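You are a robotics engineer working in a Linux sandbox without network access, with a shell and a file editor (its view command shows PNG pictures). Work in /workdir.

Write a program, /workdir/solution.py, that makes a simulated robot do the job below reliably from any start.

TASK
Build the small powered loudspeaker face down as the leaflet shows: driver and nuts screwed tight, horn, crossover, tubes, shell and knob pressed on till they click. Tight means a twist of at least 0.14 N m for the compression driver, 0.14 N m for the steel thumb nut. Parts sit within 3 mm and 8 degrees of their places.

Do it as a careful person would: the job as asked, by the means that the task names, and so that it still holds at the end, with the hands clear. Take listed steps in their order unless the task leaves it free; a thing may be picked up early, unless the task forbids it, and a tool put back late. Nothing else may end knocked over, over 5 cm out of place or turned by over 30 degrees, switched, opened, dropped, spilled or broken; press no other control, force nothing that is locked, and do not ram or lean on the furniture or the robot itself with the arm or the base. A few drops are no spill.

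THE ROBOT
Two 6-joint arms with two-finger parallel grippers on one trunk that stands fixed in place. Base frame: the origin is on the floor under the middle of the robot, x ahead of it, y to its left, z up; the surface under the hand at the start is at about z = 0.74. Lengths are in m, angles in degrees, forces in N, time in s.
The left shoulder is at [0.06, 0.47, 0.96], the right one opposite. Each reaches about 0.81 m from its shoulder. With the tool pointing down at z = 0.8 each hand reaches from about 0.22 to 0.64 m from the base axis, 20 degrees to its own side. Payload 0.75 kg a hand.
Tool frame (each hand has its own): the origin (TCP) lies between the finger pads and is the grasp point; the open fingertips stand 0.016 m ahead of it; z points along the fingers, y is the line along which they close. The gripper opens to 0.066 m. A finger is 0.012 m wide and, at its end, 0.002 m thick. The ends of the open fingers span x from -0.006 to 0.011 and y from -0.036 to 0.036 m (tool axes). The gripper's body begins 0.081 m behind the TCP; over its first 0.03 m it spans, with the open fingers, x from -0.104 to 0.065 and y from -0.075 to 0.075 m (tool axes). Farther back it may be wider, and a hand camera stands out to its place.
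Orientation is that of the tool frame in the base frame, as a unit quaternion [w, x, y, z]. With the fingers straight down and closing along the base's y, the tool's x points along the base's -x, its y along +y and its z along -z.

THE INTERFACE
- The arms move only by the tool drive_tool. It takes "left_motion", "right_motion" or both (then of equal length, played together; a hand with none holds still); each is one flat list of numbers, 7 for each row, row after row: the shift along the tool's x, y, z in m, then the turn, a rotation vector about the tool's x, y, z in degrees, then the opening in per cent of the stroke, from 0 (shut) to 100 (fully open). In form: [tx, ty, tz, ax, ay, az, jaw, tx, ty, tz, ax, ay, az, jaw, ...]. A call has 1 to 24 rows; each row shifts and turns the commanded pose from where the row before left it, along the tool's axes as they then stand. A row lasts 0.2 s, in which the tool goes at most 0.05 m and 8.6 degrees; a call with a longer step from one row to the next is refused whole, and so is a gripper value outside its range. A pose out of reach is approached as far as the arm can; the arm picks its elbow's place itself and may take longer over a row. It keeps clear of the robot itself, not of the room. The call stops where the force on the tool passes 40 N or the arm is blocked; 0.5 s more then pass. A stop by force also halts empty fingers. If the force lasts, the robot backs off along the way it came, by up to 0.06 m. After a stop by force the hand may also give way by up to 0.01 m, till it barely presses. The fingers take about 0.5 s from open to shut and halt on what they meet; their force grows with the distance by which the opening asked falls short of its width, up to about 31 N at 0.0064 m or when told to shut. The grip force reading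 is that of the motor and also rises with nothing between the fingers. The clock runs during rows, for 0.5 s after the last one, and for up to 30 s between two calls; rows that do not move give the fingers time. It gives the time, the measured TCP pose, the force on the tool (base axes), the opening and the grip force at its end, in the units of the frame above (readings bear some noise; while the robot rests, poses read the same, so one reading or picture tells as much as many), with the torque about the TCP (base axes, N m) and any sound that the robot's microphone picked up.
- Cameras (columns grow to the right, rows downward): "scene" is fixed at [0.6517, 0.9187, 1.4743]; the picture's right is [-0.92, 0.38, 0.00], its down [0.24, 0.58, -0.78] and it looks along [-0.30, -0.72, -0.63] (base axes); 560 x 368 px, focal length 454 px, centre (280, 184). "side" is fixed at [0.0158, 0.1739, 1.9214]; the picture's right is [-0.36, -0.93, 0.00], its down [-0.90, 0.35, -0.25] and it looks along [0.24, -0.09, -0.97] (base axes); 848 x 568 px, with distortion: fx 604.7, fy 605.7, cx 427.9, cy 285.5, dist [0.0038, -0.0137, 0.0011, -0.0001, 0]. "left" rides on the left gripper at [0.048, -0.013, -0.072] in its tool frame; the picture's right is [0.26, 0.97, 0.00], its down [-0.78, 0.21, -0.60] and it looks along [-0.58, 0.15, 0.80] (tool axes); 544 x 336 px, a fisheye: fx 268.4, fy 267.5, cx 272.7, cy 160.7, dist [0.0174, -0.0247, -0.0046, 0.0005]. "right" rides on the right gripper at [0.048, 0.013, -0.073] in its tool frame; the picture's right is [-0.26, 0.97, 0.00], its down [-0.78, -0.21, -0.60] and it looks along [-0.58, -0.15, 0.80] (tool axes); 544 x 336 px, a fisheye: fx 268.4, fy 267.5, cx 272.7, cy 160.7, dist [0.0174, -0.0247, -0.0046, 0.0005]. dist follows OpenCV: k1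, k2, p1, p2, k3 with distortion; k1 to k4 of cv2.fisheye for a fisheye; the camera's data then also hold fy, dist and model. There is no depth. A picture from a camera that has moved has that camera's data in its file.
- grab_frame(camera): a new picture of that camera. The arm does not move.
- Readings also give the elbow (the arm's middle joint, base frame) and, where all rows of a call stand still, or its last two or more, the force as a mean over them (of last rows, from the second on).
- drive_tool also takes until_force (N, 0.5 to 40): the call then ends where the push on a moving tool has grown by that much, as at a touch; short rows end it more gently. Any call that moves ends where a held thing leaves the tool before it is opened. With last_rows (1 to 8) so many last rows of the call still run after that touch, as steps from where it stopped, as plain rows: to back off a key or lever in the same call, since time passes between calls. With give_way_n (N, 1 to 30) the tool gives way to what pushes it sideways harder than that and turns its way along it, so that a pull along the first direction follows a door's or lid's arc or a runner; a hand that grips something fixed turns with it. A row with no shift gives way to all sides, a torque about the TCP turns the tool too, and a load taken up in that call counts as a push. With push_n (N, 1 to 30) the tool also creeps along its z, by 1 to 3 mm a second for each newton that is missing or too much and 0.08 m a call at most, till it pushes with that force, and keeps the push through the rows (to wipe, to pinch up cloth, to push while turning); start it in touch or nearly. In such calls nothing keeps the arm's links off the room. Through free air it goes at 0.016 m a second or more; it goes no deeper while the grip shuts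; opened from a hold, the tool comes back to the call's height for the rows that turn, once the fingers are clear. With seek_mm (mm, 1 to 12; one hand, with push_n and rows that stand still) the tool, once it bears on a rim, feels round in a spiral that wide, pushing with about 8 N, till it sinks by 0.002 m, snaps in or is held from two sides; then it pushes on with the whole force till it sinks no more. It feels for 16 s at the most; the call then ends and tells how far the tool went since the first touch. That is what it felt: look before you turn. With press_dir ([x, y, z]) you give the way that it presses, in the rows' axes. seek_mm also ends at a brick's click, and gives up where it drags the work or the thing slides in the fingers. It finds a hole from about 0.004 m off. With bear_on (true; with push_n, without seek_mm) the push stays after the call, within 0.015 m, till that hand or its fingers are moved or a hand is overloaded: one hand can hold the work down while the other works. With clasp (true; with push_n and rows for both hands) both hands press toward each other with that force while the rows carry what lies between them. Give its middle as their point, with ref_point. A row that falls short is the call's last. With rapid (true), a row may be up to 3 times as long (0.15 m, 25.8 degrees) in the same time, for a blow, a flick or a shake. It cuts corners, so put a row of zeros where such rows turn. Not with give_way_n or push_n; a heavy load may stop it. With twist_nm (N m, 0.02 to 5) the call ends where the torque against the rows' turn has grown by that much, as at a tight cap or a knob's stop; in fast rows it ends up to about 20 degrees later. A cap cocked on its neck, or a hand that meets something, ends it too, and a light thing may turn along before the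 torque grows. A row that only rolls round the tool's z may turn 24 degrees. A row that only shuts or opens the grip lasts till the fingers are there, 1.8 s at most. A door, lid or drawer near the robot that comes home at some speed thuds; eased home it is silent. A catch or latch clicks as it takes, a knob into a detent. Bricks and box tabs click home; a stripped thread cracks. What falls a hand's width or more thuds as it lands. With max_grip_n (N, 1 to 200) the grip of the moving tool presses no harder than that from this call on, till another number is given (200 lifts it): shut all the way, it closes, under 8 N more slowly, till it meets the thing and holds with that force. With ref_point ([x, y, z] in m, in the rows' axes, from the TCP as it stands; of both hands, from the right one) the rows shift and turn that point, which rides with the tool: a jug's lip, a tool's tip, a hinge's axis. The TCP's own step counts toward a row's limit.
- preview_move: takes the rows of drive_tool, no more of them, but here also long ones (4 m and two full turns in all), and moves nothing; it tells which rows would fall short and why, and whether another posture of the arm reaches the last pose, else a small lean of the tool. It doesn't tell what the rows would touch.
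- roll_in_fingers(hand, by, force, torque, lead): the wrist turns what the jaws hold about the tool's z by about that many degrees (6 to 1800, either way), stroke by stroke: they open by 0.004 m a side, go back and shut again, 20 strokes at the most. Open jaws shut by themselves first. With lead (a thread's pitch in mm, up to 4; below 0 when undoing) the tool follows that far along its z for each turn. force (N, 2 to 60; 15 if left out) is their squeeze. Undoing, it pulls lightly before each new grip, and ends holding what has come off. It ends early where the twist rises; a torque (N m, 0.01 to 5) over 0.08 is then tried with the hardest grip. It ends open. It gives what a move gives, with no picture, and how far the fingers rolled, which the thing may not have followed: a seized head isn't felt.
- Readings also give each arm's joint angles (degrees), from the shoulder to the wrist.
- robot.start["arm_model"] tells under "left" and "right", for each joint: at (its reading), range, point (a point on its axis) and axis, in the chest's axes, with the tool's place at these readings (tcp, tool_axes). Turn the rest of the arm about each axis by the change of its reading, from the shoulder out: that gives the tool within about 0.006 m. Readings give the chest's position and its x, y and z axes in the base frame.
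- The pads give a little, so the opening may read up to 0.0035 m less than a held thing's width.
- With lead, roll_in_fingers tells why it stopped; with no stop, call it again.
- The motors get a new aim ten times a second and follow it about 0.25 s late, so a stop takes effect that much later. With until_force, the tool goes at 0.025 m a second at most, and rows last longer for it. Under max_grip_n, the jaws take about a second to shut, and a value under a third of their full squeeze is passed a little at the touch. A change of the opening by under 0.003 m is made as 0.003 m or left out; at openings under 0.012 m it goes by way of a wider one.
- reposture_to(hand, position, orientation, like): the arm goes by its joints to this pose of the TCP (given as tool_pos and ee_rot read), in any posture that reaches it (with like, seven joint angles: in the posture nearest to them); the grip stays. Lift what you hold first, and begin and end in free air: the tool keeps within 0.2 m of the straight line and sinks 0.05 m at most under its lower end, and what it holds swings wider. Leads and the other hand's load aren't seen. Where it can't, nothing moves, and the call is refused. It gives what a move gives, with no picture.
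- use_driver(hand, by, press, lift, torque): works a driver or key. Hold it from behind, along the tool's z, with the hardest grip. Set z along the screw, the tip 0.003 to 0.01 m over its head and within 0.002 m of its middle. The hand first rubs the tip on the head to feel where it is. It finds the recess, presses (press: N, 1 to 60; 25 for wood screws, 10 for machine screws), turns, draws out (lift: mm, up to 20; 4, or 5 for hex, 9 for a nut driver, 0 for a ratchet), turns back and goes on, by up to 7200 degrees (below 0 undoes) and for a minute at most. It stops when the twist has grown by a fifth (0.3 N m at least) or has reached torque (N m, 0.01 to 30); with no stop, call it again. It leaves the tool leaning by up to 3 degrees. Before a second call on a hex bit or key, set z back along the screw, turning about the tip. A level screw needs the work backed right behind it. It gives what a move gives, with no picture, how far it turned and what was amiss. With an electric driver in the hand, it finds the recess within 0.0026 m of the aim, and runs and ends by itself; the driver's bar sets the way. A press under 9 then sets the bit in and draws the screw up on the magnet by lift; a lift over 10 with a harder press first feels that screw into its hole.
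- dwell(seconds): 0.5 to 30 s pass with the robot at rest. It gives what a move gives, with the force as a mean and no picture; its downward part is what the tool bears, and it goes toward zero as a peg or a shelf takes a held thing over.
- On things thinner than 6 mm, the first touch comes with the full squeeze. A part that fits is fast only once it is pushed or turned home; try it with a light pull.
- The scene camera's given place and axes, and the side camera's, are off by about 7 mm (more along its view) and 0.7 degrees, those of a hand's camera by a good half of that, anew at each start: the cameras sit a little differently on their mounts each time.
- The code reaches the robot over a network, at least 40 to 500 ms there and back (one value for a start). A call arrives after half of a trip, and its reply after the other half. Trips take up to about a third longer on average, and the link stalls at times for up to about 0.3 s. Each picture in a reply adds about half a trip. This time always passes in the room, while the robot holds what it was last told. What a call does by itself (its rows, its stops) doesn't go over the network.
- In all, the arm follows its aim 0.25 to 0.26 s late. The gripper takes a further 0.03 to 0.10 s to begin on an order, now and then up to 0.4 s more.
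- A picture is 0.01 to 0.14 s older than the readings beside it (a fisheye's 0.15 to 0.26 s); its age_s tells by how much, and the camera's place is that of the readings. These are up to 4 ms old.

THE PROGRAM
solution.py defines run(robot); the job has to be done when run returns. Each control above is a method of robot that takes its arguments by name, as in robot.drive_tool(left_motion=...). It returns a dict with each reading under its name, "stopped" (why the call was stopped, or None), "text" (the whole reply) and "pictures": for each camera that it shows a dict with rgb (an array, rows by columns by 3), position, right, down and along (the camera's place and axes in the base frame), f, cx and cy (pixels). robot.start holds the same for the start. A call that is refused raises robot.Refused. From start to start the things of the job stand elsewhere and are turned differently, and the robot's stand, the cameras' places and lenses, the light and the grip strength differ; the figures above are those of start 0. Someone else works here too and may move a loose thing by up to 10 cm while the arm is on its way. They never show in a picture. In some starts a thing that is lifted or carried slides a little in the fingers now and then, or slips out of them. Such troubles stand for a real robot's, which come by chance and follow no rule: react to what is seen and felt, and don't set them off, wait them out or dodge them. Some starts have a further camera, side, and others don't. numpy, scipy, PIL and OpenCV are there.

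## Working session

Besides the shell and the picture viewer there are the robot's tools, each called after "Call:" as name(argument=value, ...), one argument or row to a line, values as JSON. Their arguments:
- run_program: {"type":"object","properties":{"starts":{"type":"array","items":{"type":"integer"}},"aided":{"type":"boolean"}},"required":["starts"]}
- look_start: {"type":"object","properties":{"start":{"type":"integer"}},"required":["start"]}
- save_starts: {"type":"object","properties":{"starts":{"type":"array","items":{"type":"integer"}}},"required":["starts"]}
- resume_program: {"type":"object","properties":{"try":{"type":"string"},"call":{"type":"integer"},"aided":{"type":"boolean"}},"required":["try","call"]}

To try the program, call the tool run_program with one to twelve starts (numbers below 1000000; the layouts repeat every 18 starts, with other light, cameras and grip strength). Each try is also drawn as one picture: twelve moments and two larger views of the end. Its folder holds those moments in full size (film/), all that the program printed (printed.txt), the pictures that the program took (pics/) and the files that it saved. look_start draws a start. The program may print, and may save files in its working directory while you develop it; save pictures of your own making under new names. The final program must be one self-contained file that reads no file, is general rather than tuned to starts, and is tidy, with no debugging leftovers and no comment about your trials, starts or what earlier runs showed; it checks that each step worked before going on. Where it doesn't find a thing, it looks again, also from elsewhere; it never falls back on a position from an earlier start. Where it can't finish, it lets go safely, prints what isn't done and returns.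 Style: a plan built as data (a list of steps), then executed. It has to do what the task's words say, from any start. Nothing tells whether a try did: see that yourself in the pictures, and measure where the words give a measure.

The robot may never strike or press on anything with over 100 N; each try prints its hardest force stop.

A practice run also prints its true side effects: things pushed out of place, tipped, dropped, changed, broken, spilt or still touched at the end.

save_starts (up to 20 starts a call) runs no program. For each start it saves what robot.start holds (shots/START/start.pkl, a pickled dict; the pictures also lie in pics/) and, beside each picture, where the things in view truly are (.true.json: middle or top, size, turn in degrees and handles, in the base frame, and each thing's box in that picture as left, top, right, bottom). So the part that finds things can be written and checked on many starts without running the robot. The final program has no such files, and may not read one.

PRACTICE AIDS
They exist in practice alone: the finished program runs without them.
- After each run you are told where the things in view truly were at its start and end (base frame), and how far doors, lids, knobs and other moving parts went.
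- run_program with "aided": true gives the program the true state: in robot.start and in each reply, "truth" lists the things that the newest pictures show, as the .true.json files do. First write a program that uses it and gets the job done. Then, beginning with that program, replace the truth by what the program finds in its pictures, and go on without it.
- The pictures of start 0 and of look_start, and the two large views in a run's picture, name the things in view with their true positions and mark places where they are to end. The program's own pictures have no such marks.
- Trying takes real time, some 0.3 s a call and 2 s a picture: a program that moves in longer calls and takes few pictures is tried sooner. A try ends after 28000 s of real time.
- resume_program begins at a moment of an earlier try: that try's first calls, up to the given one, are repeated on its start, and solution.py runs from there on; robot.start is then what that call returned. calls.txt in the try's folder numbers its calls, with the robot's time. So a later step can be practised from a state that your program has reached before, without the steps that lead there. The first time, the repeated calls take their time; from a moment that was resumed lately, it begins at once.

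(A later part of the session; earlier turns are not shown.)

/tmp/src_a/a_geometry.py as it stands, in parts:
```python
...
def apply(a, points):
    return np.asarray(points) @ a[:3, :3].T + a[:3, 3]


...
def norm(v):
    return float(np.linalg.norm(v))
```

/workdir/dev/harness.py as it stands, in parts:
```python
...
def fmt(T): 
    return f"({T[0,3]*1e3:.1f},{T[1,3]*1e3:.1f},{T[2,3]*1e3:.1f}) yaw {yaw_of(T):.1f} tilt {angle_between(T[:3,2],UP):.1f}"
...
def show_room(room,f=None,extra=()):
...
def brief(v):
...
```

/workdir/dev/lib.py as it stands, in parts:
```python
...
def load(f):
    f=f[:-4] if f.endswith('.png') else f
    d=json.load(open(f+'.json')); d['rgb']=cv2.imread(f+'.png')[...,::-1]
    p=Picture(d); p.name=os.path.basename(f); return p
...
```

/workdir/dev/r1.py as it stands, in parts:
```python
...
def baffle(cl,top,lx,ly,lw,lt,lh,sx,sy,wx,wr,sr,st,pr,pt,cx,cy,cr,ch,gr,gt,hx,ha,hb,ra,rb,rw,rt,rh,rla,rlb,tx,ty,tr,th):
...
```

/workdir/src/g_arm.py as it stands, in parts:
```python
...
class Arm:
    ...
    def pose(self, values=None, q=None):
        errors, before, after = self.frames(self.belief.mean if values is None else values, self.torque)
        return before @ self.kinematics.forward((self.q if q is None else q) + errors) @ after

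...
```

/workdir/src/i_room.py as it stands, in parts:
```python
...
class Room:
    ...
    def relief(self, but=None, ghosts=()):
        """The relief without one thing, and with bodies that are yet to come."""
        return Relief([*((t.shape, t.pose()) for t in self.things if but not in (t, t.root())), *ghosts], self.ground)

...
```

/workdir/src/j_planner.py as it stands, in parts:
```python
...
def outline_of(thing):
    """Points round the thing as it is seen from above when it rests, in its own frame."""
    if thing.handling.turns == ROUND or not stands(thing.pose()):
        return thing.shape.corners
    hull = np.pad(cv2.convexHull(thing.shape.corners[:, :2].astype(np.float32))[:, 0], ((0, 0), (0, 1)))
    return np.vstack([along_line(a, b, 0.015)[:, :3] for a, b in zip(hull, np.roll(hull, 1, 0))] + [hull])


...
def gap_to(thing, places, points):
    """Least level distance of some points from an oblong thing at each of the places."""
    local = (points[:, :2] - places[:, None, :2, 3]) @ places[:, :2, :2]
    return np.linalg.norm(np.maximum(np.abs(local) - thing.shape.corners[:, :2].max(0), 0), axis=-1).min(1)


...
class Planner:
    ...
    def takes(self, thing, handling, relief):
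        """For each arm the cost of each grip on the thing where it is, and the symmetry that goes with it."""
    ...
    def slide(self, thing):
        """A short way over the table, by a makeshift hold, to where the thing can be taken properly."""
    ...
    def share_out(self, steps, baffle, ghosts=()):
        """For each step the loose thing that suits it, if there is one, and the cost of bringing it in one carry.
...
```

```bash
cd /workdir/dev; cat p4.py | head -40; cat > st2.py <<'E'
"""state(run, cp, n): checkpoint with the things put where they were believed at look n"""
from p4 import *
def state(run,cp,n):
    w=pickle.load(open(f'/workdir/runs/{run}/cp{cp}.pkl','rb')); d=pickle.load(open(f'/workdir/runs/{run}/fit/{n:04d}.pkl','rb'))
    seen=[(k,T) for k,T,held,par in d[4] if not par]
    for t in [t for t in w.things if not t.parent]:
        i=min((i for i in range(len(seen)) if seen[i][0]==t.kind),key=lambda i:norm(seen[i][1][:3,3]-t.pose()[:3,3])); t.put(None,seen.pop(i)[1],ON_TABLE)
    return w
E
cat > /tmp/q.py <<'E'
import sys; sys.path.insert(0,'/workdir/dev')
from st2 import *
for n in (1014,1041):
    w=state('030_start129',931,n); P=w.planner
    for t in w.things:
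        if not t.parent and t is not w.baffle:
            r=w.room.relief(t)
            print(t.kind,fmt(t.pose()),t.pose()[:3,2].round(2),'gap %.3f'%gap_to(w.baffle,w.baffle.pose()[None],apply(t.pose(),outline_of(t)))[0],[round(float(c.min()),1) for c,_ in P.takes(t,t.handling,r).values()],[round(float(c.min()),1) for c,_ in P.takes(t,MAKESHIFT[t.kind],r).values()],brief(P.slide(t)))
    print({s.name:(fmt(t.pose()),c) for s,(t,c) in P.share_out(PLAN[10:],w.baffle.pose()).items()})
    cv2.imwrite(f'/tmp/r{n}.png',show_room(w.room))
cv2.imwrite('/workdir/view/a.png',np.vstack([cv2.imread(f'/tmp/r{n}.png') for n in (1014,1041)]))
E
python3 /tmp/q.py
```

```text
"""dry run of the planner on the surveyed layouts"""
from harness import *
import harness; harness.log=lambda *a:None
def load_found(s):
    w=pickle.load(open(f'/tmp/found{s}.pkl','rb')); tr=start_truth(s)
    for t in w.things:
        i=min((i for i,(k,T) in enumerate(tr) if k==t.kind),key=lambda i:norm(tr[i][1][:3,3]-t.pose()[:3,3])); t.put(None,tr.pop(i)[1],ON_TABLE); t.handling=HANDLING[t.kind]
    w.room.inland=depth_within(w.room.top); w.progress={}; return w
def dry(s):
    w=load_found(s); out=[]; ims=[]
    def tl(T): return '%.0f'%angle_between(-T[:3,2],UP)
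    def carry(leg,tag=''):
        out.append(f"{tag}{leg.thing.kind[:3]}{leg.arm.hand[0].upper()}{tl(leg.thing.pose()@leg.twin@leg.grip)}/{tl(leg.goal@leg.grip)}{'' if leg.last else '>'}"); leg.thing.put(None,leg.goal,ON_TABLE); w.cur=leg.thing
    def seat(arm,step,site): w.cur.put(w.part(step.base),site,SEATED); w.placed[step]=w.cur; w.sites[step]=site; w.progress[step]=Progress(); w.arms[0].clicks+=1
    def screw(step):
        a,y,sp=w.planner.stroke(w.placed[step]); out.append(f'({a and a.hand[0]}{sp:.0f})')
    nop=lambda *a:None
    w.carry,w.seat,w.drag,w.screw,w.inspect=carry,seat,lambda leg:carry(leg,'~'),screw,nop; t0=time.time()
    try:
        w.restation(PLAN); ims.append(show_room(w.room))
        for i,st in enumerate(PLAN):
            w.fit(PLAN[i:])
            if st.kind=='shell':
                out.append('poke'+'/'.join('%.0f'%min(w.planner.poke(a,apply(w.placed[st].pose(),np.array(p)*MM),0)[1] for a in w.arms) for p in st.click.points))
    except Trouble as e: out.append('FAIL '+str(e)); ims=[show_room(w.room)]; del w.carry,w.seat,w.drag,w.screw,w.inspect; pickle.dump(w,open(f'/tmp/w{s}.pkl','wb'))
    print(s,'%.0fs'%(time.time()-t0),' '.join(out),flush=True); return ims
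if __name__=='__main__':
    from multiprocessing import Pool
    mont(sum(Pool(2).map(dry,list(map(int,sys.argv[1:])) or range(18),1),[]),'/workdir/view/a.png',4,.6)
nut (435.8,216.3,749.2) yaw -106.0 tilt 90.0 [-0.28 -0.96 -0.  ] gap 0.015 [inf, inf] [inf, inf] _
nut (327.5,-165.5,740.0) yaw 0.0 tilt 0.0 [0. 0. 1.] gap 0.050 [inf, 0.2] [inf, inf] Leg(right nut tilt 8 from (327.5,-165.5,740.0) yaw 0.0 tilt 0.0 to (312.5,-150.5,740.0) yaw 65.0 tilt 0.0 cost 0.2 last=True)
knob (343.7,-222.6,739.8) yaw -0.0 tilt 0.0 [-0.  0.  1.] gap 0.086 [inf, 0.2] [inf, inf] Leg(right knob tilt 8 from (343.7,-222.6,739.8) yaw -0.0 tilt 0.0 to (358.7,-237.6,739.8) yaw 85.0 tilt 0.0 cost 0.3 last=True)
{'first plate nut': ('(435.8,216.3,749.2) yaw -106.0 tilt 90.0', np.float64(20.0)), 'second plate nut': ('(327.5,-165.5,740.0) yaw 0.0 tilt 0.0', np.float64(1.1756957599620494)), 'volume knob': ('(343.7,-222.6,739.8) yaw -0.0 tilt 0.0', np.float64(2.6688697252449636))}
nut (435.8,216.3,749.0) yaw -106.3 tilt 89.9 [-0.28 -0.96  0.  ] gap 0.067 [inf, inf] [5.6, inf] _
nut (327.5,-165.4,740.1) yaw 0.0 tilt 0.0 [0. 0. 1.] gap 0.020 [inf, 0.9] [inf, inf] Leg(right nut tilt 16 from (327.5,-165.4,740.1) yaw 0.0 tilt 0.0 to (297.5,-165.4,740.1) yaw 55.0 tilt 0.0 cost 4.9 last=True)
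knob (343.8,-222.6,739.8) yaw -0.0 tilt 0.0 [-0.  0.  1.] gap 0.025 [inf, 1.5] [inf, inf] Leg(right knob tilt 16 from (343.8,-222.6,739.8) yaw -0.0 tilt 0.0 to (328.8,-252.6,739.8) yaw -125.0 tilt 0.0 cost 4.6 last=True)
{'first plate nut': ('(435.8,216.3,749.0) yaw -106.3 tilt 89.9', np.float64(20.0)), 'second plate nut': ('(327.5,-165.4,740.1) yaw 0.0 tilt 0.0', np.float64(1.5275875751869987)), 'volume knob': ('(343.8,-222.6,739.8) yaw -0.0 tilt 0.0', np.float64(2.1160661786046653))}
```

View /workdir/view/a.png

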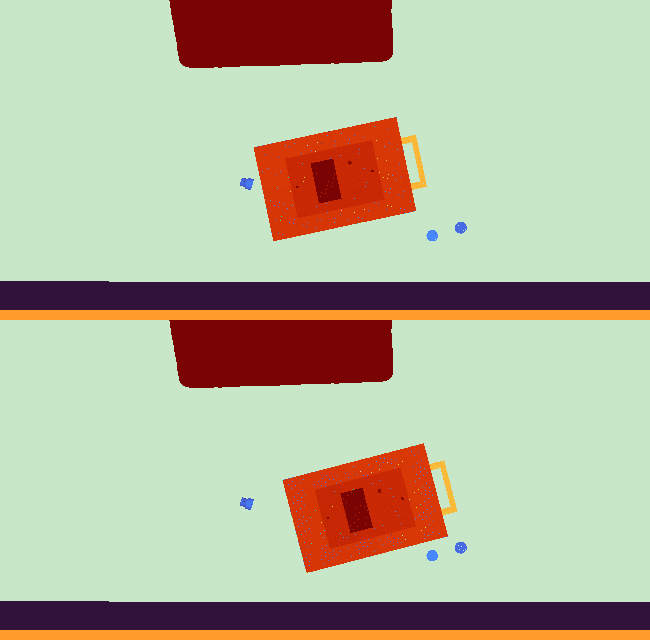

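```bash
cd /workdir; L=runs/030_start132/log.txt; n=$(grep -n "CHECKPOINT.*volume knob" $L | cut -d: -f1); sed -n "$n,\$p" $L | cut -c1-230 | grep -v "look" | head -90
```

```text
CHECKPOINT 1048 volume knob
fit volume knob
carry Leg(right knob tilt 16 from (338.0,-285.7,739.9) yaw 15.0 tilt 0.0 to (436.1,-6.0,858.7) yaw 89.9 tilt 0.2 cost 2.7 last=True)
  #1049 t=2154.7 drive_tool {'right_motion': 12} pos=[0.3569, -0.285, 0.8293] F=[0.5, 0.3, -0.1] M=[-0.03, -0.02, -0.06] w=0.0394 g=0.0  
  #1051 t=2157.3 drive_tool {'right_motion': 5} pos=[0.3466, -0.2837, 0.7918] F=[0.0, 0.5, 0.7] M=[-0.03, 0.01, -0.02] w=0.0394 g=0.1  
  #1053 t=2160.1 drive_tool {'right_motion': 6} pos=[0.3377, -0.2837, 0.7632] F=[0.0, -0.9, 1.2] M=[-0.03, -0.01, 0.0] w=0.0394 g=0.0  
  #1054 t=2161.4 drive_tool {'right_motion': 1, 'max_grip_n': 200} pos=[0.338, -0.2835, 0.7629] F=[1.8, -0.2, 5.6] M=[-0.04, 0.02, 0.04] w=0.0205 g=33.2  
  #1055 t=2163.1 drive_tool {'right_motion': 4} pos=[0.3372, -0.2846, 0.7839] F=[0.5, -0.3, -1.5] M=[0.01, -0.03, 0.03] w=0.0205 g=32.9  
seat right volume knob (36.3,26.3,16.3) yaw 150.0 tilt 0.0
  way [1.37 0.78 0.71 0.86 0.71 0.8  0.88] (337.5,-286.4,783.3) yaw -176.3 tilt 164.0 (540.0,-280.0,783.6) yaw 171.8 tilt 164.0 (540.0,-280.0,921.7) yaw 171.8 tilt 164.0 (436.4,-6.7,921.7) yaw 92.5 tilt 164.3 (436.4,-6.7,913.0) ya
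  #1057 t=2170.7 drive_tool {'right_motion': 24} pos=[0.5152, -0.2259, 0.9254] F=[3.8, 1.7, -0.4] M=[0.0, 0.0, 0.02] w=0.0205 g=33.2  
  #1058 t=2174.9 drive_tool {'right_motion': 16} pos=[0.4373, -0.0063, 0.9148] F=[-0.1, -0.5, 0.7] M=[0.02, -0.04, -0.02] w=0.0205 g=32.5  
  #1060 t=2177.6 drive_tool {'right_motion': 4} pos=[0.4362, -0.0082, 0.9045] F=[-0.1, 0.8, 0.9] M=[-0.07, 0.07, -0.06] w=0.0205 g=33.0  
  #1062 t=2180.6 drive_tool {'right_motion': 5} pos=[0.4366, -0.0103, 0.8952] F=[0.5, 0.5, 0.4] M=[0.0, 0.04, -0.03] w=0.0205 g=32.7  
  aligned? [-2.  -0.3 11.6 -0.   0.2 -0.2]
  #1064 t=2183.5 drive_tool {'right_motion': 4} pos=[0.4378, -0.0089, 0.9046] F=[-0.7, -1.1, -0.6] M=[-0.01, 0.03, 0.02] w=0.0205 g=33.1  
  #1066 t=2186.5 drive_tool {'right_motion': 5} pos=[0.4364, -0.0068, 0.8968] F=[1.2, -0.3, 0.4] M=[-0.04, 0.0, -0.02] w=0.0205 g=33.0  
  aligned? [ 1.7 -0.2 13.2  0.  -0.1  0. ]
  #1068 t=2188.9 drive_tool {'right_motion': 3} pos=[0.4366, -0.0087, 0.9039] F=[-0.3, 0.3, -1.7] M=[0.0, 0.0, 0.03] w=0.0205 g=32.8  
  #1070 t=2191.8 drive_tool {'right_motion': 5} pos=[0.4344, -0.008, 0.8934] F=[1.8, 3.0, 0.8] M=[-0.02, 0.03, 0.0] w=0.0205 g=33.3  
  aligned? [ 0.4  2.1  9.6  0.2 -0.3 -0.1]
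  #1072 t=2194.7 drive_tool {'right_motion': 4} pos=[0.4361, -0.0107, 0.9035] F=[-2.7, -0.7, -1.8] M=[0.06, -0.05, 0.04] w=0.0205 g=33.2  
  #1074 t=2197.8 drive_tool {'right_motion': 5} pos=[0.436, -0.0097, 0.8972] F=[-0.7, -1.3, 0.3] M=[-0.05, -0.01, 0.02] w=0.0205 g=33.6  
  aligned? [-1.2  0.4 13.6  0.1 -0.  -0.1]
  #1076 t=2201.4 drive_tool {'right_motion': 8} pos=[0.4366, -0.007, 0.8868] F=[-1.7, -3.1, 1.3] M=[-0.04, 0.07, 0.04] w=0.0205 g=32.9  
  #1077 t=2203.3 drive_tool {'right_motion': 5} pos=[0.4364, -0.0069, 0.8843] F=[0.2, -0.8, 1.9] M=[-0.04, 0.03, -0.04] w=0.0205 g=33.2  
  #1079 t=2206.9 drive_tool {'right_motion': 5} pos=[0.4361, -0.0069, 0.8844] F=[-3.4, -4.0, 1.0] M=[0.07, 0.03, -0.01] w=0.0205 g=32.6  
  entered? [1.2 0.2 0.3 0.6 0.4 0.1]
  #1080 t=2208.4 drive_tool {'right_motion': 3} pos=[0.4364, -0.007, 0.8846] F=[2.6, 3.0, -1.2] M=[-0.03, 0.03, -0.05] w=0.0205 g=32.8  
  #1081 t=2210.3 drive_tool {'right_motion': 5} pos=[0.4362, -0.0077, 0.8839] F=[3.2, 4.2, 2.8] M=[0.01, 0.05, 0.04] w=0.0205 g=32.8  
  pushed 8.0 0.0
  #1082 t=2212.2 drive_tool {'right_motion': 5} pos=[0.4359, -0.0077, 0.8839] F=[-0.7, 0.7, -1.6] M=[0.16, -0.09, 0.02] w=0.0205 g=32.6  
  pushed 13.0 -0.0
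  #1083 t=2214.1 drive_tool {'right_motion': 5} pos=[0.4359, -0.0077, 0.8837] F=[2.6, 3.9, 5.2] M=[-0.01, 0.0, 0.01] w=0.0205 g=33.0  
  pushed 17.0 -0.2
  #1084 t=2216.0 drive_tool {'right_motion': 5} pos=[0.4359, -0.0077, 0.8837] F=[2.5, 3.4, 8.4] M=[0.04, 0.01, -0.04] w=0.0205 g=32.7  
  pushed 21.0 -0.2
  #1085 t=2217.8 drive_tool {'right_motion': 5} pos=[0.436, -0.0077, 0.8836] F=[2.6, 4.4, 10.6] M=[0.05, 0.03, 0.05] w=0.0205 g=33.6  
  pushed 25.0 -0.3
  #1086 t=2219.8 drive_tool {'right_motion': 5} pos=[0.4359, -0.0078, 0.8836] F=[1.6, 3.7, 10.5] M=[0.11, -0.05, -0.03] w=0.0205 g=32.4  
  pushed 28.0 -0.3
  #1087 t=2221.7 drive_tool {'right_motion': 5} pos=[0.4359, -0.0078, 0.8835] F=[1.0, 2.6, 13.1] M=[0.1, -0.1, -0.05] w=0.0205 g=33.0  
  pushed 31.0 -0.4
  #1088 t=2223.6 drive_tool {'right_motion': 5} pos=[0.4357, -0.0078, 0.8867] F=[2.3, 2.5, -0.8] M=[0.0, -0.02, -0.02] w=0.0205 g=33.2  
let_go: held vs anchor [ 0.7  0.4  2.7 -0.3 -0.6 -0.1]
  #1089 t=2224.8 drive_tool {'right_motion': 1, 'max_grip_n': 200} pos=[0.4359, -0.0082, 0.887] F=[2.5, 2.0, 0.2] M=[-0.02, 0.04, -0.03] w=0.0337 g=0.0  
  #1090 t=2226.9 drive_tool {'right_motion': 6} pos=[0.436, -0.0191, 0.9318] F=[0.6, 0.6, -0.9] M=[0.01, 0.0, 0.02] w=0.0337 g=0.1  
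  inspect 0.9 [ 0.4  0.2  1.  -0.4 -0.2 -0. ]
press_on volume knob
  #1092 t=2233.8 drive_tool {'right_motion': 24} pos=[0.4305, -0.0123, 0.9221] F=[2.0, 1.9, -0.7] M=[0.01, -0.01, -0.03] w=0.0 g=25.7  
  #1093 t=2234.9 drive_tool {'right_motion': 1} pos=[0.4305, -0.0122, 0.9223] F=[1.1, 1.7, 0.3] M=[0.08, 0.02, -0.01] w=0.0 g=26.0  
  #1095 t=2238.2 drive_tool {'right_motion': 5} pos=[0.4291, -0.0105, 0.8975] F=[0.6, 0.8, 1.4] M=[-0.03, 0.0, -0.05] w=0.0 g=25.5  
  #1096 t=2239.8 drive_tool {'right_motion': 4} pos=[0.4295, -0.0106, 0.8943] F=[0.8, 2.8, 3.0] M=[-0.03, 0.03, 0.0] w=0.0 g=25.1  
  #1097 t=2241.8 drive_tool {'right_motion': 5} pos=[0.4289, -0.0112, 0.8936] F=[1.6, 2.5, 8.6] M=[0.04, 0.05, 0.01] w=0.0 g=25.8  
  pushed 8.0 0.0
  #1098 t=2243.7 drive_tool {'right_motion': 5} pos=[0.4286, -0.012, 0.8935] F=[0.2, 2.1, 10.0] M=[0.12, -0.05, 0.01] w=0.0 g=25.6  
  pushed 13.0 -0.1
  #1099 t=2245.6 drive_tool {'right_motion': 5} pos=[0.4284, -0.0121, 0.8932] F=[-0.9, 1.1, 10.6] M=[0.16, -0.01, 0.03] w=0.0 g=25.6  
  pushed 17.0 -0.4
  #1100 t=2247.5 drive_tool {'right_motion': 5} pos=[0.4284, -0.012, 0.893] F=[0.8, 2.8, 14.5] M=[0.02, -0.04, 0.02] w=0.0 g=25.9  
  pushed 21.0 -0.6
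  #1101 t=2249.3 drive_tool {'right_motion': 5} pos=[0.4283, -0.012, 0.893] F=[1.2, 3.1, 15.4] M=[0.1, -0.09, 0.02] w=0.0 g=25.6  
  pushed 25.0 -0.6
  #1102 t=2251.2 drive_tool {'right_motion': 5} pos=[0.4282, -0.012, 0.8928] F=[1.3, 4.1, 17.4] M=[0.2, -0.11, 0.01] w=0.0 g=25.8  
  pushed 28.0 -0.8
  #1103 t=2253.1 drive_tool {'right_motion': 5} pos=[0.4281, -0.012, 0.8927] F=[1.4, 3.0, 18.6] M=[0.15, -0.17, 0.03] w=0.0 g=25.8  
  pushed 31.0 -0.9
  #1104 t=2255.0 drive_tool {'right_motion': 5} pos=[0.4284, -0.0123, 0.8942] F=[0.5, 0.9, 2.7] M=[-0.04, 0.0, 0.03] w=0.0 g=25.8  
  #1105 t=2257.1 drive_tool {'right_motion': 6} pos=[0.429, -0.0125, 0.9331] F=[-0.5, -0.4, -0.6] M=[0.06, -0.03, -0.05] w=0.0 g=25.3  
  #1106 t=2258.6 drive_tool {'right_motion': 1, 'max_grip_n': 200} pos=[0.43, -0.0111, 0.9372] F=[2.5, 2.7, -0.6] M=[-0.05, 0.03, -0.04] w=0.0661 g=0.1  
TROUBLE volume knob the knob does not click
release 
take_stock _
  #1108 t=2265.6 drive_tool {'right_motion': 24} pos=[0.3412, -0.3285, 1.0033] F=[1.9, 1.2, 0.1] M=[-0.01, -0.01, 0.03] w=0.0661 g=0.1  
  #1109 t=2269.8 drive_tool {'right_motion': 16} pos=[0.3258, -0.4403, 1.0376] F=[0.7, -0.2, 0.5] M=[-0.01, -0.04, 0.02] w=0.0661 g=0.1  
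  #1110 t=2273.7 drive_tool {'left_motion': 15} pos=[0.3604, 0.0421, 1.0415] F=[-3.4, 3.4, -1.0] M=[-0.01, -0.05, 0.01] w=0.0655 g=0.0  
  #1112 t=2278.7 drive_tool {'left_motion': 15} pos=[0.3347, 0.4389, 1.0377] F=[1.6, -0.2, 0.8] M=[0.0, -0.03, 0.04] w=0.0655 g=0.0  
  #1113 t=2282.6 drive_tool {'right_motion': 15} pos=[0.3838, -0.0455, 1.0019] F=[-2.1, -4.2, -1.0] M=[0.01, -0.04, -0.04] w=0.0661 g=0.0  
  #1115 t=2289.5 drive_tool {'right_motion': 24} pos=[0.4577, -0.0407, 0.9936] F=[-1.9, -1.8, -1.0] M=[-0.05, -0.01, 0.03] w=0.0661 g=0.2  
  #1116 t=2290.6 drive_tool {'right_motion': 1} pos=[0.4581, -0.0404, 0.9937] F=[-2.7, -1.7, -0.5] M=[-0.05, 0.0, 0.03] w=0.0661 g=0.0  
  #1118 t=2296.1 drive_tool {'right_motion': 17} pos=[0.3264, -0.4402, 1.0397] F=[1.2, 0.0, 0.5] M=[-0.01, 0.04, -0.02] w=0.0661 g=0.0  
  #1119 t=2299.8 drive_tool {'left_motion': 14} pos=[0.3133, 0.0877, 0.9778] F=[-1.9, 2.8, -0.9] M=[0.02, -0.01, -0.02] w=0.0655 g=0.0  
  #1121 t=2304.4 drive_tool {'left_motion': 9} pos=[0.2621, 0.1345, 0.9129] F=[1.5, -2.2, 0.0] M=[0.02, 0.02, 0.04] w=0.0655 g=0.0  
  #1123 t=2309.2 drive_tool {'left_motion': 13} pos=[0.3321, 0.4416, 1.0356] F=[-2.5, -0.2, -0.8] M=[0.0, 0.0, 0.04] w=0.0655 g=0.1  
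  #1124 t=2312.9 drive_tool {'right_motion': 14} pos=[0.3173, -0.0718, 0.9747] F=[-3.0, -3.2, -1.1] M=[0.04, -0.04, 0.02] w=0.0661 g=0.1  
  #1126 t=2316.8 drive_tool {'right_motion': 9} pos=[0.2695, -0.1147, 0.9094] F=[1.1, 2.5, -0.7] M=[-0.04, 0.02, 0.0] w=0.0661 g=0.0  
fit volume knob
carry Leg(left knob tilt 17 from (436.6,-6.0,860.1) yaw 89.8 tilt 1.1 to (437.1,-6.0,858.8) yaw -45.1 tilt 0.2 cost 2.3 last=True)
  #1128 t=2322.2 drive_tool {'right_motion': 14} pos=[0.3288, -0.438, 1.0373] F=[-1.9, 0.9, -1.2] M=[-0.06, -0.05, -0.02] w=0.0661 g=0.1  
  #1129 t=2326.5 drive_tool {'left_motion': 17} pos=[0.4169, 0.0041, 0.9539] F=[-2.9, 3.2, -1.4] M=[0.01, -0.03, 0.0] w=0.0394 g=0.1  
```

```bash
cd /workdir; L=runs/030_start135/log.txt; grep -n "TROUBLE\|^carry\|^drag\|^restation\|^screw\|CHECK" $L | head -30 | cut -c1-200; n=$(grep -n "TROUBLE.*did not close" $L | cut -d: -f1); sed -n "$((n-22)),$((n+3))p" $L | cut -c1-250
```

```text
135:CHECKPOINT 67 woofer
136:restation woofer
137:carry Leg(right woofer tilt 32 from (603.9,-111.2,740.0) yaw 3.1 tilt 0.0 to (505.0,-465.0,740.0) yaw -75.0 tilt 0.0 cost 4.4 last=False)
157:carry Leg(right horn tilt 0 from (411.2,-87.6,740.1) yaw 81.8 tilt 0.0 to (385.0,-285.0,740.0) yaw -60.0 tilt 0.0 cost 0.2 last=False)
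175:carry Leg(right driver tilt 24 from (342.4,81.1,739.8) yaw -0.0 tilt 0.0 to (580.0,-210.0,740.0) yaw 30.0 tilt 0.0 cost 1.5 last=False)
195:carry Leg(right tube tilt 42 from (374.2,-201.8,753.2) yaw 117.6 tilt 90.0 to (370.0,-480.0,740.0) yaw -60.0 tilt 0.0 cost 6.1 last=False)
215:carry Leg(right nut tilt 0 from (315.6,-97.3,740.0) yaw 0.0 tilt 0.0 to (520.0,-270.0,740.0) yaw 15.0 tilt 0.0 cost 0.1 last=False)
235:carry Leg(left nut tilt 0 from (354.4,158.2,740.1) yaw -0.0 tilt 0.0 to (535.0,330.0,740.0) yaw -15.0 tilt 0.0 cost 0.1 last=False)
255:drag Leg(left baffle tilt 8 from (512.0,124.0,740.1) yaw -93.9 tilt 0.0 to (404.0,-56.0,740.1) yaw -83.9 tilt 0.0 cost 0.5 last=True)
268:CHECKPOINT 174 woofer
270:carry Leg(right woofer tilt 16 from (504.8,-465.3,739.9) yaw -75.3 tilt 0.0 to (406.3,18.3,760.0) yaw 6.8 tilt 0.0 cost 1.2 last=True)
302:CHECKPOINT 200 first woofer nut
304:carry Leg(left nut tilt 0 from (380.2,368.5,739.9) yaw -0.0 tilt 0.0 to (349.8,60.9,763.9) yaw -67.9 tilt 0.0 cost 0.2 last=True)
337:screw first woofer nut
420:CHECKPOINT 298 second woofer nut
422:carry Leg(left nut tilt 40 from (672.7,138.0,740.0) yaw -0.0 tilt 0.0 to (490.0,285.0,740.0) yaw 75.0 tilt 0.0 cost 6.3 last=False)
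443:carry Leg(left nut tilt 16 from (491.7,285.9,740.0) yaw 75.0 tilt 0.0 to (456.7,-20.7,764.1) yaw -52.9 tilt 0.1 cost 2.6 last=True)
485:screw second woofer nut
486:restation second woofer nut
487:drag Leg(right baffle tilt 0 from (409.3,-44.0,740.1) yaw -83.0 tilt 0.1 to (397.3,-59.0,740.1) yaw -83.0 tilt 0.1 cost 0.3 last=True)
500:TROUBLE second woofer nut the hand has no room to turn the nut
537:screw second woofer nut
606:TROUBLE second woofer nut the fingers did not close on the nut
633:screw second woofer nut
702:CHECKPOINT 525 crossover
704:carry Leg(right crossover tilt 0 from (454.5,-348.8,740.1) yaw 112.3 tilt 0.0 to (380.6,-91.7,765.2) yaw -87.7 tilt 0.1 cost 0.2 last=True)
749:CHECKPOINT 561 horn
751:carry Leg(right horn tilt 0 from (383.6,-286.1,740.4) yaw -59.9 tilt 0.0 to (383.3,-155.7,760.0) yaw -87.8 tilt 0.1 cost 0.2 last=True)
793:CHECKPOINT 593 compression driver
795:carry Leg(right driver tilt 8 from (579.0,-211.2,739.4) yaw 30.0 tilt 0.1 to (383.9,-155.3,796.0) yaw 47.1 tilt 0.0 cost 0.6 last=True)
  #423 look right 0.7s baff:0.65/588[2,-2,0,0d] woof:0.77/361[2,-1,-0,-1d] nut:0.77/71[3,-1,1]
  #424 t=872.9 drive_tool {'right_motion': 2} pos=[0.4472, -0.0315, 0.7961] F=[1.2, -0.7, -1.5] M=[-0.01, -0.05, -0.06] w=0.0288 g=0.1  
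  #425 t=874.1 drive_tool {'right_motion': 2} pos=[0.4475, -0.031, 0.7934] F=[-0.6, -0.3, 1.6] M=[-0.02, 0.03, 0.01] w=0.0288 g=0.3  
  #426 t=875.3 drive_tool {'right_motion': 2} pos=[0.445, -0.0331, 0.7876] F=[-0.2, 0.2, 1.2] M=[-0.03, 0.02, 0.0] w=0.0288 g=0.1  
  #427 t=876.5 drive_tool {'right_motion': 2} pos=[0.4461, -0.0317, 0.7915] F=[-0.7, -0.4, -0.6] M=[0.02, -0.04, -0.02] w=0.0288 g=0.0  
  #428 t=878.0 drive_tool {'right_motion': 1, 'max_grip_n': 17} pos=[0.4466, -0.0313, 0.7931] F=[-1.7, -2.0, -0.6] M=[0.02, 0.0, 0.0] w=0.0189 g=14.6  
  #429 t=883.2 drive_tool {'right_motion': 20, 'twist_nm': 0.09} pos=[0.4461, -0.0309, 0.7924] F=[1.6, 1.1, 0.9] M=[0.03, -0.05, 0.06] w=0.0189 g=14.8  
  rolled 319 Progress(turned=1913.5078000431013, careful=0, proofs=0) [-0.1  0.2  1.   0.1  0.5  0. ]
  #430 t=884.2 drive_tool {'right_motion': 1, 'max_grip_n': 200} pos=[0.4456, -0.0299, 0.7924] F=[2.4, 2.3, -1.8] M=[-0.02, -0.02, 0.07] w=0.0288 g=0.2  
  #431 t=888.3 drive_tool {'right_motion': 16, 'twist_nm': 0.16} pos=[0.446, -0.0309, 0.7942] F=[-1.1, -2.3, -0.7] M=[0.02, -0.02, -0.03] w=0.0288 g=0.0  
  #432 look right 0.3s baff:0.66/634[2,-2,0,0d] woof:0.81/388[2,-1,-0,-0d] nut:0.67/70[3,-1,0]
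  #433 t=890.4 drive_tool {'right_motion': 2} pos=[0.4448, -0.0315, 0.7883] F=[-2.4, -2.8, 0.3] M=[0.01, 0.0, -0.03] w=0.0288 g=0.0  
  #434 t=892.1 drive_tool {'right_motion': 1, 'max_grip_n': 17} pos=[0.4444, -0.0325, 0.7841] F=[-0.1, -0.3, 0.6] M=[-0.03, -0.02, -0.01] w=0.0172 g=15.4  
  #435 t=897.5 drive_tool {'right_motion': 20, 'twist_nm': 0.09} pos=[0.4445, -0.0361, 0.7826] F=[-0.2, 1.0, 0.3] M=[-0.01, -0.09, -0.06] w=0.0168 g=14.8 STOP stopped in row 17 (right hand): the torque grew by the amount asked; the commanded pose is 
  rolled 262 Progress(turned=2175.1910195825526, careful=4, proofs=0) [-0.1  0.2  0.5  0.   0.5  0. ]
  #436 t=898.7 drive_tool {'right_motion': 1, 'max_grip_n': 200} pos=[0.4447, -0.036, 0.7826] F=[2.3, 1.6, 4.3] M=[0.07, 0.05, -0.04] w=0.0286 g=0.0  
  #437 t=902.4 drive_tool {'right_motion': 14, 'twist_nm': 0.16} pos=[0.4458, -0.0379, 0.7836] F=[-0.2, 0.2, -0.4] M=[0.01, -0.02, -0.04] w=0.0288 g=0.1  
  #438 look right 1.4s baff:0.42/571[16,4,0,2d] woof:0.24/371[14,4,-0,1d] nut:0.27/72[16,5,0]
  #439 t=905.2 drive_tool {'right_motion': 1} pos=[0.4456, -0.0373, 0.7863] F=[0.0, 0.2, -0.9] M=[-0.05, 0.0, -0.05] w=0.0288 g=0.2  
  #440 t=906.4 drive_tool {'right_motion': 2} pos=[0.4466, -0.0307, 0.8] F=[3.5, 3.7, -1.5] M=[-0.01, 0.0, 0.05] w=0.0288 g=0.1  
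  #441 t=907.9 drive_tool {'right_motion': 3} pos=[0.4427, -0.0346, 0.7881] F=[0.1, 0.3, 1.1] M=[0.0, -0.01, 0.07] w=0.0288 g=0.1  
  #442 t=909.1 drive_tool {'right_motion': 1, 'max_grip_n': 200} pos=[0.4445, -0.035, 0.7879] F=[-0.1, -0.6, 0.8] M=[0.09, -0.12, 0.01] w=0.0103 g=31.1  
TROUBLE second woofer nut the fingers did not close on the nut
release 
  #443 t=910.1 drive_tool {'right_motion': 1, 'max_grip_n': 200} pos=[0.4442, -0.036, 0.7873] F=[0.8, 1.1, 0.7] M=[0.02, 0.01, 0.03] w=0.0233 g=0.0  
  #444 t=911.9 drive_tool {'right_motion': 5} pos=[0.4438, -0.0359, 0.8173] F=[-1.0, 0.3, -0.7] M=[0.0, -0.04, 0.02] w=0.0233 g=0.0  
```

```bash
cd /workdir; L=runs/030_start132/log.txt; n=$(grep -n "carry Leg(left knob" $L | cut -d: -f1); sed -n "$n,\$p" $L | cut -c1-250 | head -75; grep -n "snap" $L | cut -c1-200
```

```text
carry Leg(left knob tilt 17 from (436.6,-6.0,860.1) yaw 89.8 tilt 1.1 to (437.1,-6.0,858.8) yaw -45.1 tilt 0.2 cost 2.3 last=True)
  #1128 t=2322.2 drive_tool {'right_motion': 14} pos=[0.3288, -0.438, 1.0373] F=[-1.9, 0.9, -1.2] M=[-0.06, -0.05, -0.02] w=0.0661 g=0.1  
  #1129 t=2326.5 drive_tool {'left_motion': 17} pos=[0.4169, 0.0041, 0.9539] F=[-2.9, 3.2, -1.4] M=[0.01, -0.03, 0.0] w=0.0394 g=0.1  
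  #1130 look left 0.3s shel:0.93/203[0,-0,-0,-0d] ampl:0.85/139[-0,0,0,-0d] nut:0.53/19[1,0,0] knob:0.84/31[1,0,-1]
  #1131 t=2329.3 drive_tool {'left_motion': 5} pos=[0.4277, -0.0058, 0.9117] F=[-3.6, 3.3, -0.2] M=[0.05, 0.0, 0.01] w=0.0394 g=0.1  
  #1132 look left 0.4s shel:0.92/225[0,-0,-0,-0d] ampl:0.82/226[-0,0,0,-0d] knob:0.80/52[1,0,-1]
  #1133 t=2332.4 drive_tool {'left_motion': 6} pos=[0.4333, -0.0104, 0.8851] F=[-2.4, 4.0, -0.9] M=[0.0, -0.01, 0.0] w=0.0394 g=0.1  
  #1134 t=2333.7 drive_tool {'left_motion': 1, 'max_grip_n': 200} pos=[0.4339, -0.0108, 0.8854] F=[-2.7, 3.6, 0.5] M=[0.07, 0.03, 0.01] w=0.0209 g=33.0  
  #1135 t=2335.4 drive_tool {'left_motion': 4} pos=[0.4342, -0.0104, 0.9055] F=[0.9, 1.2, -1.3] M=[0.0, -0.03, 0.01] w=0.0209 g=32.9  
  #1136 look left 0.4s knob:0.79/78[1,1,-0 tilt 1/0] shel:0.93/260[-0,-0,-0,-0d] ampl:0.75/185[-0,1,0,-0d] nut:0.62/11[1,0,0]
seat left volume knob (36.3,26.3,16.3) yaw 15.0 tilt 0.0
  #1137 t=2337.9 drive_tool {'left_motion': 3} pos=[0.4333, -0.0115, 0.9047] F=[-3.8, 3.6, -1.0] M=[-0.03, -0.03, 0.03] w=0.0209 g=33.2  
  #1138 look left 0.5s knob:0.79/76[1,1,-0 tilt 0/1] shel:0.86/256[-0,-0,-0,-0d] ampl:0.76/195[-0,1,0,-0d] nut:0.63/8[1,0,0]
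  #1139 t=2340.8 drive_tool {'left_motion': 5} pos=[0.4359, -0.0116, 0.8973] F=[0.1, -0.5, 0.7] M=[0.02, 0.0, 0.0] w=0.0209 g=33.4  
  #1140 look left 0.5s knob:0.77/71[0,1,-1 tilt 0/1] shel:0.86/238[-0,-0,-0,-0d] ampl:0.76/204[-0,1,0,-0d] nut:0.78/8[1,0,0]
  aligned? [ 1.4  1.1 12.9 -0.2  0.1 -0. ]
  #1141 t=2343.3 drive_tool {'left_motion': 3} pos=[0.4332, -0.0113, 0.9046] F=[-0.4, -0.3, -0.9] M=[0.04, 0.03, -0.05] w=0.0209 g=32.8  
  #1142 look left 0.5s knob:0.76/75[1,1,-0 tilt 0/2] shel:0.86/256[-0,-0,-0,-0d] ampl:0.79/196[-0,1,0,-0d] nut:0.69/8[1,1,0]
  #1143 t=2346.2 drive_tool {'left_motion': 5} pos=[0.4337, -0.0113, 0.8959] F=[1.0, -0.6, 0.9] M=[0.06, 0.01, -0.07] w=0.0209 g=33.3  
  #1144 look left 0.4s knob:0.77/71[0,1,-1 tilt 0/1] shel:0.83/235[-0,0,-0,-0d] ampl:0.80/209[-0,1,0,-0d]
  aligned? [ 0.  -0.5 11.2 -0.1 -0.  -0. ]
  #1145 t=2349.5 drive_tool {'left_motion': 7} pos=[0.4342, -0.0114, 0.8872] F=[0.3, -0.4, 1.1] M=[0.02, 0.03, 0.0] w=0.0209 g=32.6  
  #1146 t=2351.4 drive_tool {'left_motion': 5} pos=[0.4341, -0.0112, 0.8855] F=[-0.4, 1.5, 5.2] M=[-0.04, -0.04, -0.03] w=0.0209 g=32.9  
  #1147 look left 0.9s knob:0.72/72[1,0,-1 tilt 2/3] shel:0.84/207[-1,0,-0,-0d] ampl:0.82/213[-1,1,0,-0d]
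  #1148 t=2354.7 drive_tool {'left_motion': 5} pos=[0.434, -0.0113, 0.8856] F=[-0.6, -0.1, 2.9] M=[-0.05, -0.06, 0.03] w=0.0209 g=32.8  
  entered? [0.5 0.1 0.7 0.1 1.5 0.2]
  #1149 t=2356.2 drive_tool {'left_motion': 3} pos=[0.4341, -0.0108, 0.8859] F=[2.1, -2.8, -0.8] M=[-0.05, 0.02, 0.0] w=0.0209 g=33.1  
  #1150 t=2358.1 drive_tool {'left_motion': 5} pos=[0.4337, -0.0103, 0.8854] F=[3.7, -5.2, 1.9] M=[-0.05, -0.06, 0.01] w=0.0209 g=32.5  
  pushed 8.0 0.0
  #1151 t=2359.9 drive_tool {'left_motion': 5} pos=[0.4336, -0.0103, 0.8853] F=[4.2, -6.3, 5.2] M=[-0.08, -0.04, 0.02] w=0.0209 g=32.8  
  pushed 13.0 -0.1
  #1152 t=2361.8 drive_tool {'left_motion': 5} pos=[0.4335, -0.0102, 0.8853] F=[4.2, -6.1, 5.5] M=[-0.19, -0.08, 0.01] w=0.0209 g=32.8  
  pushed 17.0 -0.1
  #1153 t=2363.7 drive_tool {'left_motion': 5} pos=[0.4333, -0.01, 0.8851] F=[4.7, -6.4, 7.9] M=[-0.17, -0.15, 0.02] w=0.0209 g=32.8  
  pushed 21.0 -0.3
  #1154 t=2365.6 drive_tool {'left_motion': 5} pos=[0.4333, -0.01, 0.8851] F=[6.8, -8.4, 12.0] M=[-0.12, -0.05, 0.01] w=0.0209 g=33.3  
  pushed 25.0 -0.3
  #1155 t=2367.4 drive_tool {'left_motion': 5} pos=[0.4332, -0.0099, 0.885] F=[7.1, -9.8, 12.6] M=[-0.1, -0.06, 0.01] w=0.0209 g=33.1  
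  pushed 28.0 -0.4
  #1156 t=2369.3 drive_tool {'left_motion': 5} pos=[0.4335, -0.0098, 0.885] F=[5.5, -7.9, 12.3] M=[-0.21, -0.12, 0.05] w=0.0209 g=32.4  
  pushed 31.0 -0.4
  #1157 t=2371.2 drive_tool {'left_motion': 5} pos=[0.433, -0.0094, 0.8858] F=[3.4, -3.1, -1.7] M=[-0.06, -0.05, 0.03] w=0.0209 g=33.3  
let_go: held vs anchor [-0.6  0.5  0.9 -0.  -0.3 -0.2]
  #1158 t=2372.3 drive_tool {'left_motion': 1, 'max_grip_n': 200} pos=[0.4322, -0.0086, 0.8857] F=[0.9, -1.4, -1.1] M=[0.0, 0.0, 0.02] w=0.0338 g=0.0  
  #1159 t=2374.6 drive_tool {'left_motion': 6} pos=[0.4241, 0.0013, 0.9297] F=[2.3, -1.9, 0.3] M=[-0.06, -0.03, -0.05] w=0.0338 g=0.1  
  #1160 look left 0.5s shel:0.92/241[0,-1,-0,-0d] ampl:0.86/176[0,0,0,-0d] nut:0.56/10[0,0,0] knob:0.85/42[0,-0,-1]
  inspect 0.85 [-0.   0.2  0.6  0.1 -0.4 -0. ]
press_on volume knob
  #1161 t=2380.0 drive_tool {'left_motion': 17} pos=[0.3334, 0.4385, 1.0373] F=[-0.7, -0.7, -2.7] M=[0.0, -0.04, 0.01] w=0.0338 g=0.1  
  #1162 t=2385.8 drive_tool {'right_motion': 24} pos=[0.3956, -0.1996, 0.9581] F=[-2.5, -1.9, -0.1] M=[-0.03, 0.03, 0.0] w=0.0 g=25.2  
  #1163 t=2389.8 drive_tool {'right_motion': 16} pos=[0.4305, -0.0133, 0.9199] F=[-3.0, -3.0, -1.0] M=[0.02, 0.01, -0.01] w=0.0 g=25.1  
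  #1164 look right 0.6s shel:0.88/267[0,-1,-0,-0d] ampl:0.87/159[-0,-0,0,-0d] nut:0.73/37[-1,-0,0] nut:0.72/14[0,-0,0] knob:0.79/15[-0,-0,-1]
  #1165 t=2392.9 drive_tool {'right_motion': 5} pos=[0.4298, -0.0101, 0.9016] F=[0.5, 0.3, 0.8] M=[-0.04, 0.03, 0.02] w=0.0 g=25.0  
  #1166 t=2395.0 drive_tool {'right_motion': 6} pos=[0.4295, -0.0097, 0.8944] F=[-1.5, 0.3, 6.7] M=[-0.09, 0.01, 0.03] w=0.0 g=25.3  
  #1167 t=2396.9 drive_tool {'right_motion': 5} pos=[0.4293, -0.0096, 0.8939] F=[-1.5, -1.0, 12.3] M=[-0.02, 0.0, 0.02] w=0.0 g=24.9  
  pushed 8.0 0.0
  #1168 t=2398.8 drive_tool {'right_motion': 5} pos=[0.4289, -0.0103, 0.8925] F=[-1.3, 0.0, 15.5] M=[0.0, -0.04, 0.02] w=0.0 g=25.6  heard: snap
  pushed 13.0 -1.4
  #1169 t=2400.6 drive_tool {'right_motion': 5} pos=[0.4296, -0.01, 0.8928] F=[-0.4, 0.5, 5.9] M=[-0.03, 0.02, 0.05] w=0.0 g=25.1  
  #1170 t=2402.7 drive_tool {'right_motion': 6} pos=[0.4285, -0.0117, 0.9316] F=[0.0, -0.6, -1.4] M=[0.01, -0.01, -0.01] w=0.0 g=25.0  
  #1171 t=2404.2 drive_tool {'right_motion': 1, 'max_grip_n': 200} pos=[0.4293, -0.0123, 0.935] F=[-0.8, -0.9, -1.4] M=[0.0, -0.01, 0.06] w=0.0659 g=0.0  
  #1172 look right 0.6s shel:0.91/230[-0,-1,-0,-0d] ampl:0.85/281[-0,-0,0,-0d] nut:0.71/30[-0,-0,0] knob:0.89/21[-0,-0,0]
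CHECKPOINT 1172 end
release 
  #1173 t=2411.1 drive_tool {'right_motion': 24} pos=[0.3411, -0.324, 1.0003] F=[2.0, 1.2, 0.3] M=[0.0, -0.02, 0.06] w=0.0659 g=0.1  
  #1174 t=2415.2 drive_tool {'right_motion': 16} pos=[0.3271, -0.4354, 1.0362] F=[1.9, -0.1, 0.2] M=[0.0, -0.05, 0.03] w=0.0659 g=0.0  
FINISHED 2380.0 2415.2
671:  #500 t=1052.0 drive_tool {'right_motion': 5} pos=[0.4085, -0.0053, 0.7897] F=[-3.7, -3.4, 18.0] M=[-0.06, -0.01, 0.02] w=0.023 g=32.6  heard: snap
713:  #529 t=1101.0 drive_tool {'right_motion': 5} pos=[0.4416, -0.061, 0.7994] F=[4.8, 5.0, 19.6] M=[-0.22, -0.09, -0.05] w=0.0284 g=32.7  heard: snap
933:  #704 t=1435.8 drive_tool {'right_motion': 5} pos=[0.4981, -0.0453, 0.81] F=[2.4, 3.0, 14.2] M=[-0.07, -0.29, -0.31] w=0.025 g=33.3  heard: snap
974:  #734 t=1492.2 drive_tool {'right_motion': 5} pos=[0.3816, -0.1078, 0.8061] F=[-3.1, -4.7, 18.7] M=[-0.22, 0.02, 0.0] w=0.0257 g=32.7  heard: snap
1037:  #781 t=1583.6 drive_tool {'left_motion': 5} pos=[0.3753, 0.0786, 0.8711] F=[-0.8, -2.0, 20.6] M=[0.06, 0.01, -0.03] w=0.0 g=26.0  heard: snap
1527:  #1168 t=2398.8 drive_tool {'right_motion': 5} pos=[0.4289, -0.0103, 0.8925] F=[-1.3, 0.0, 15.5] M=[0.0, -0.04, 0.02] w=0.0 g=25.6  heard: snap
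```

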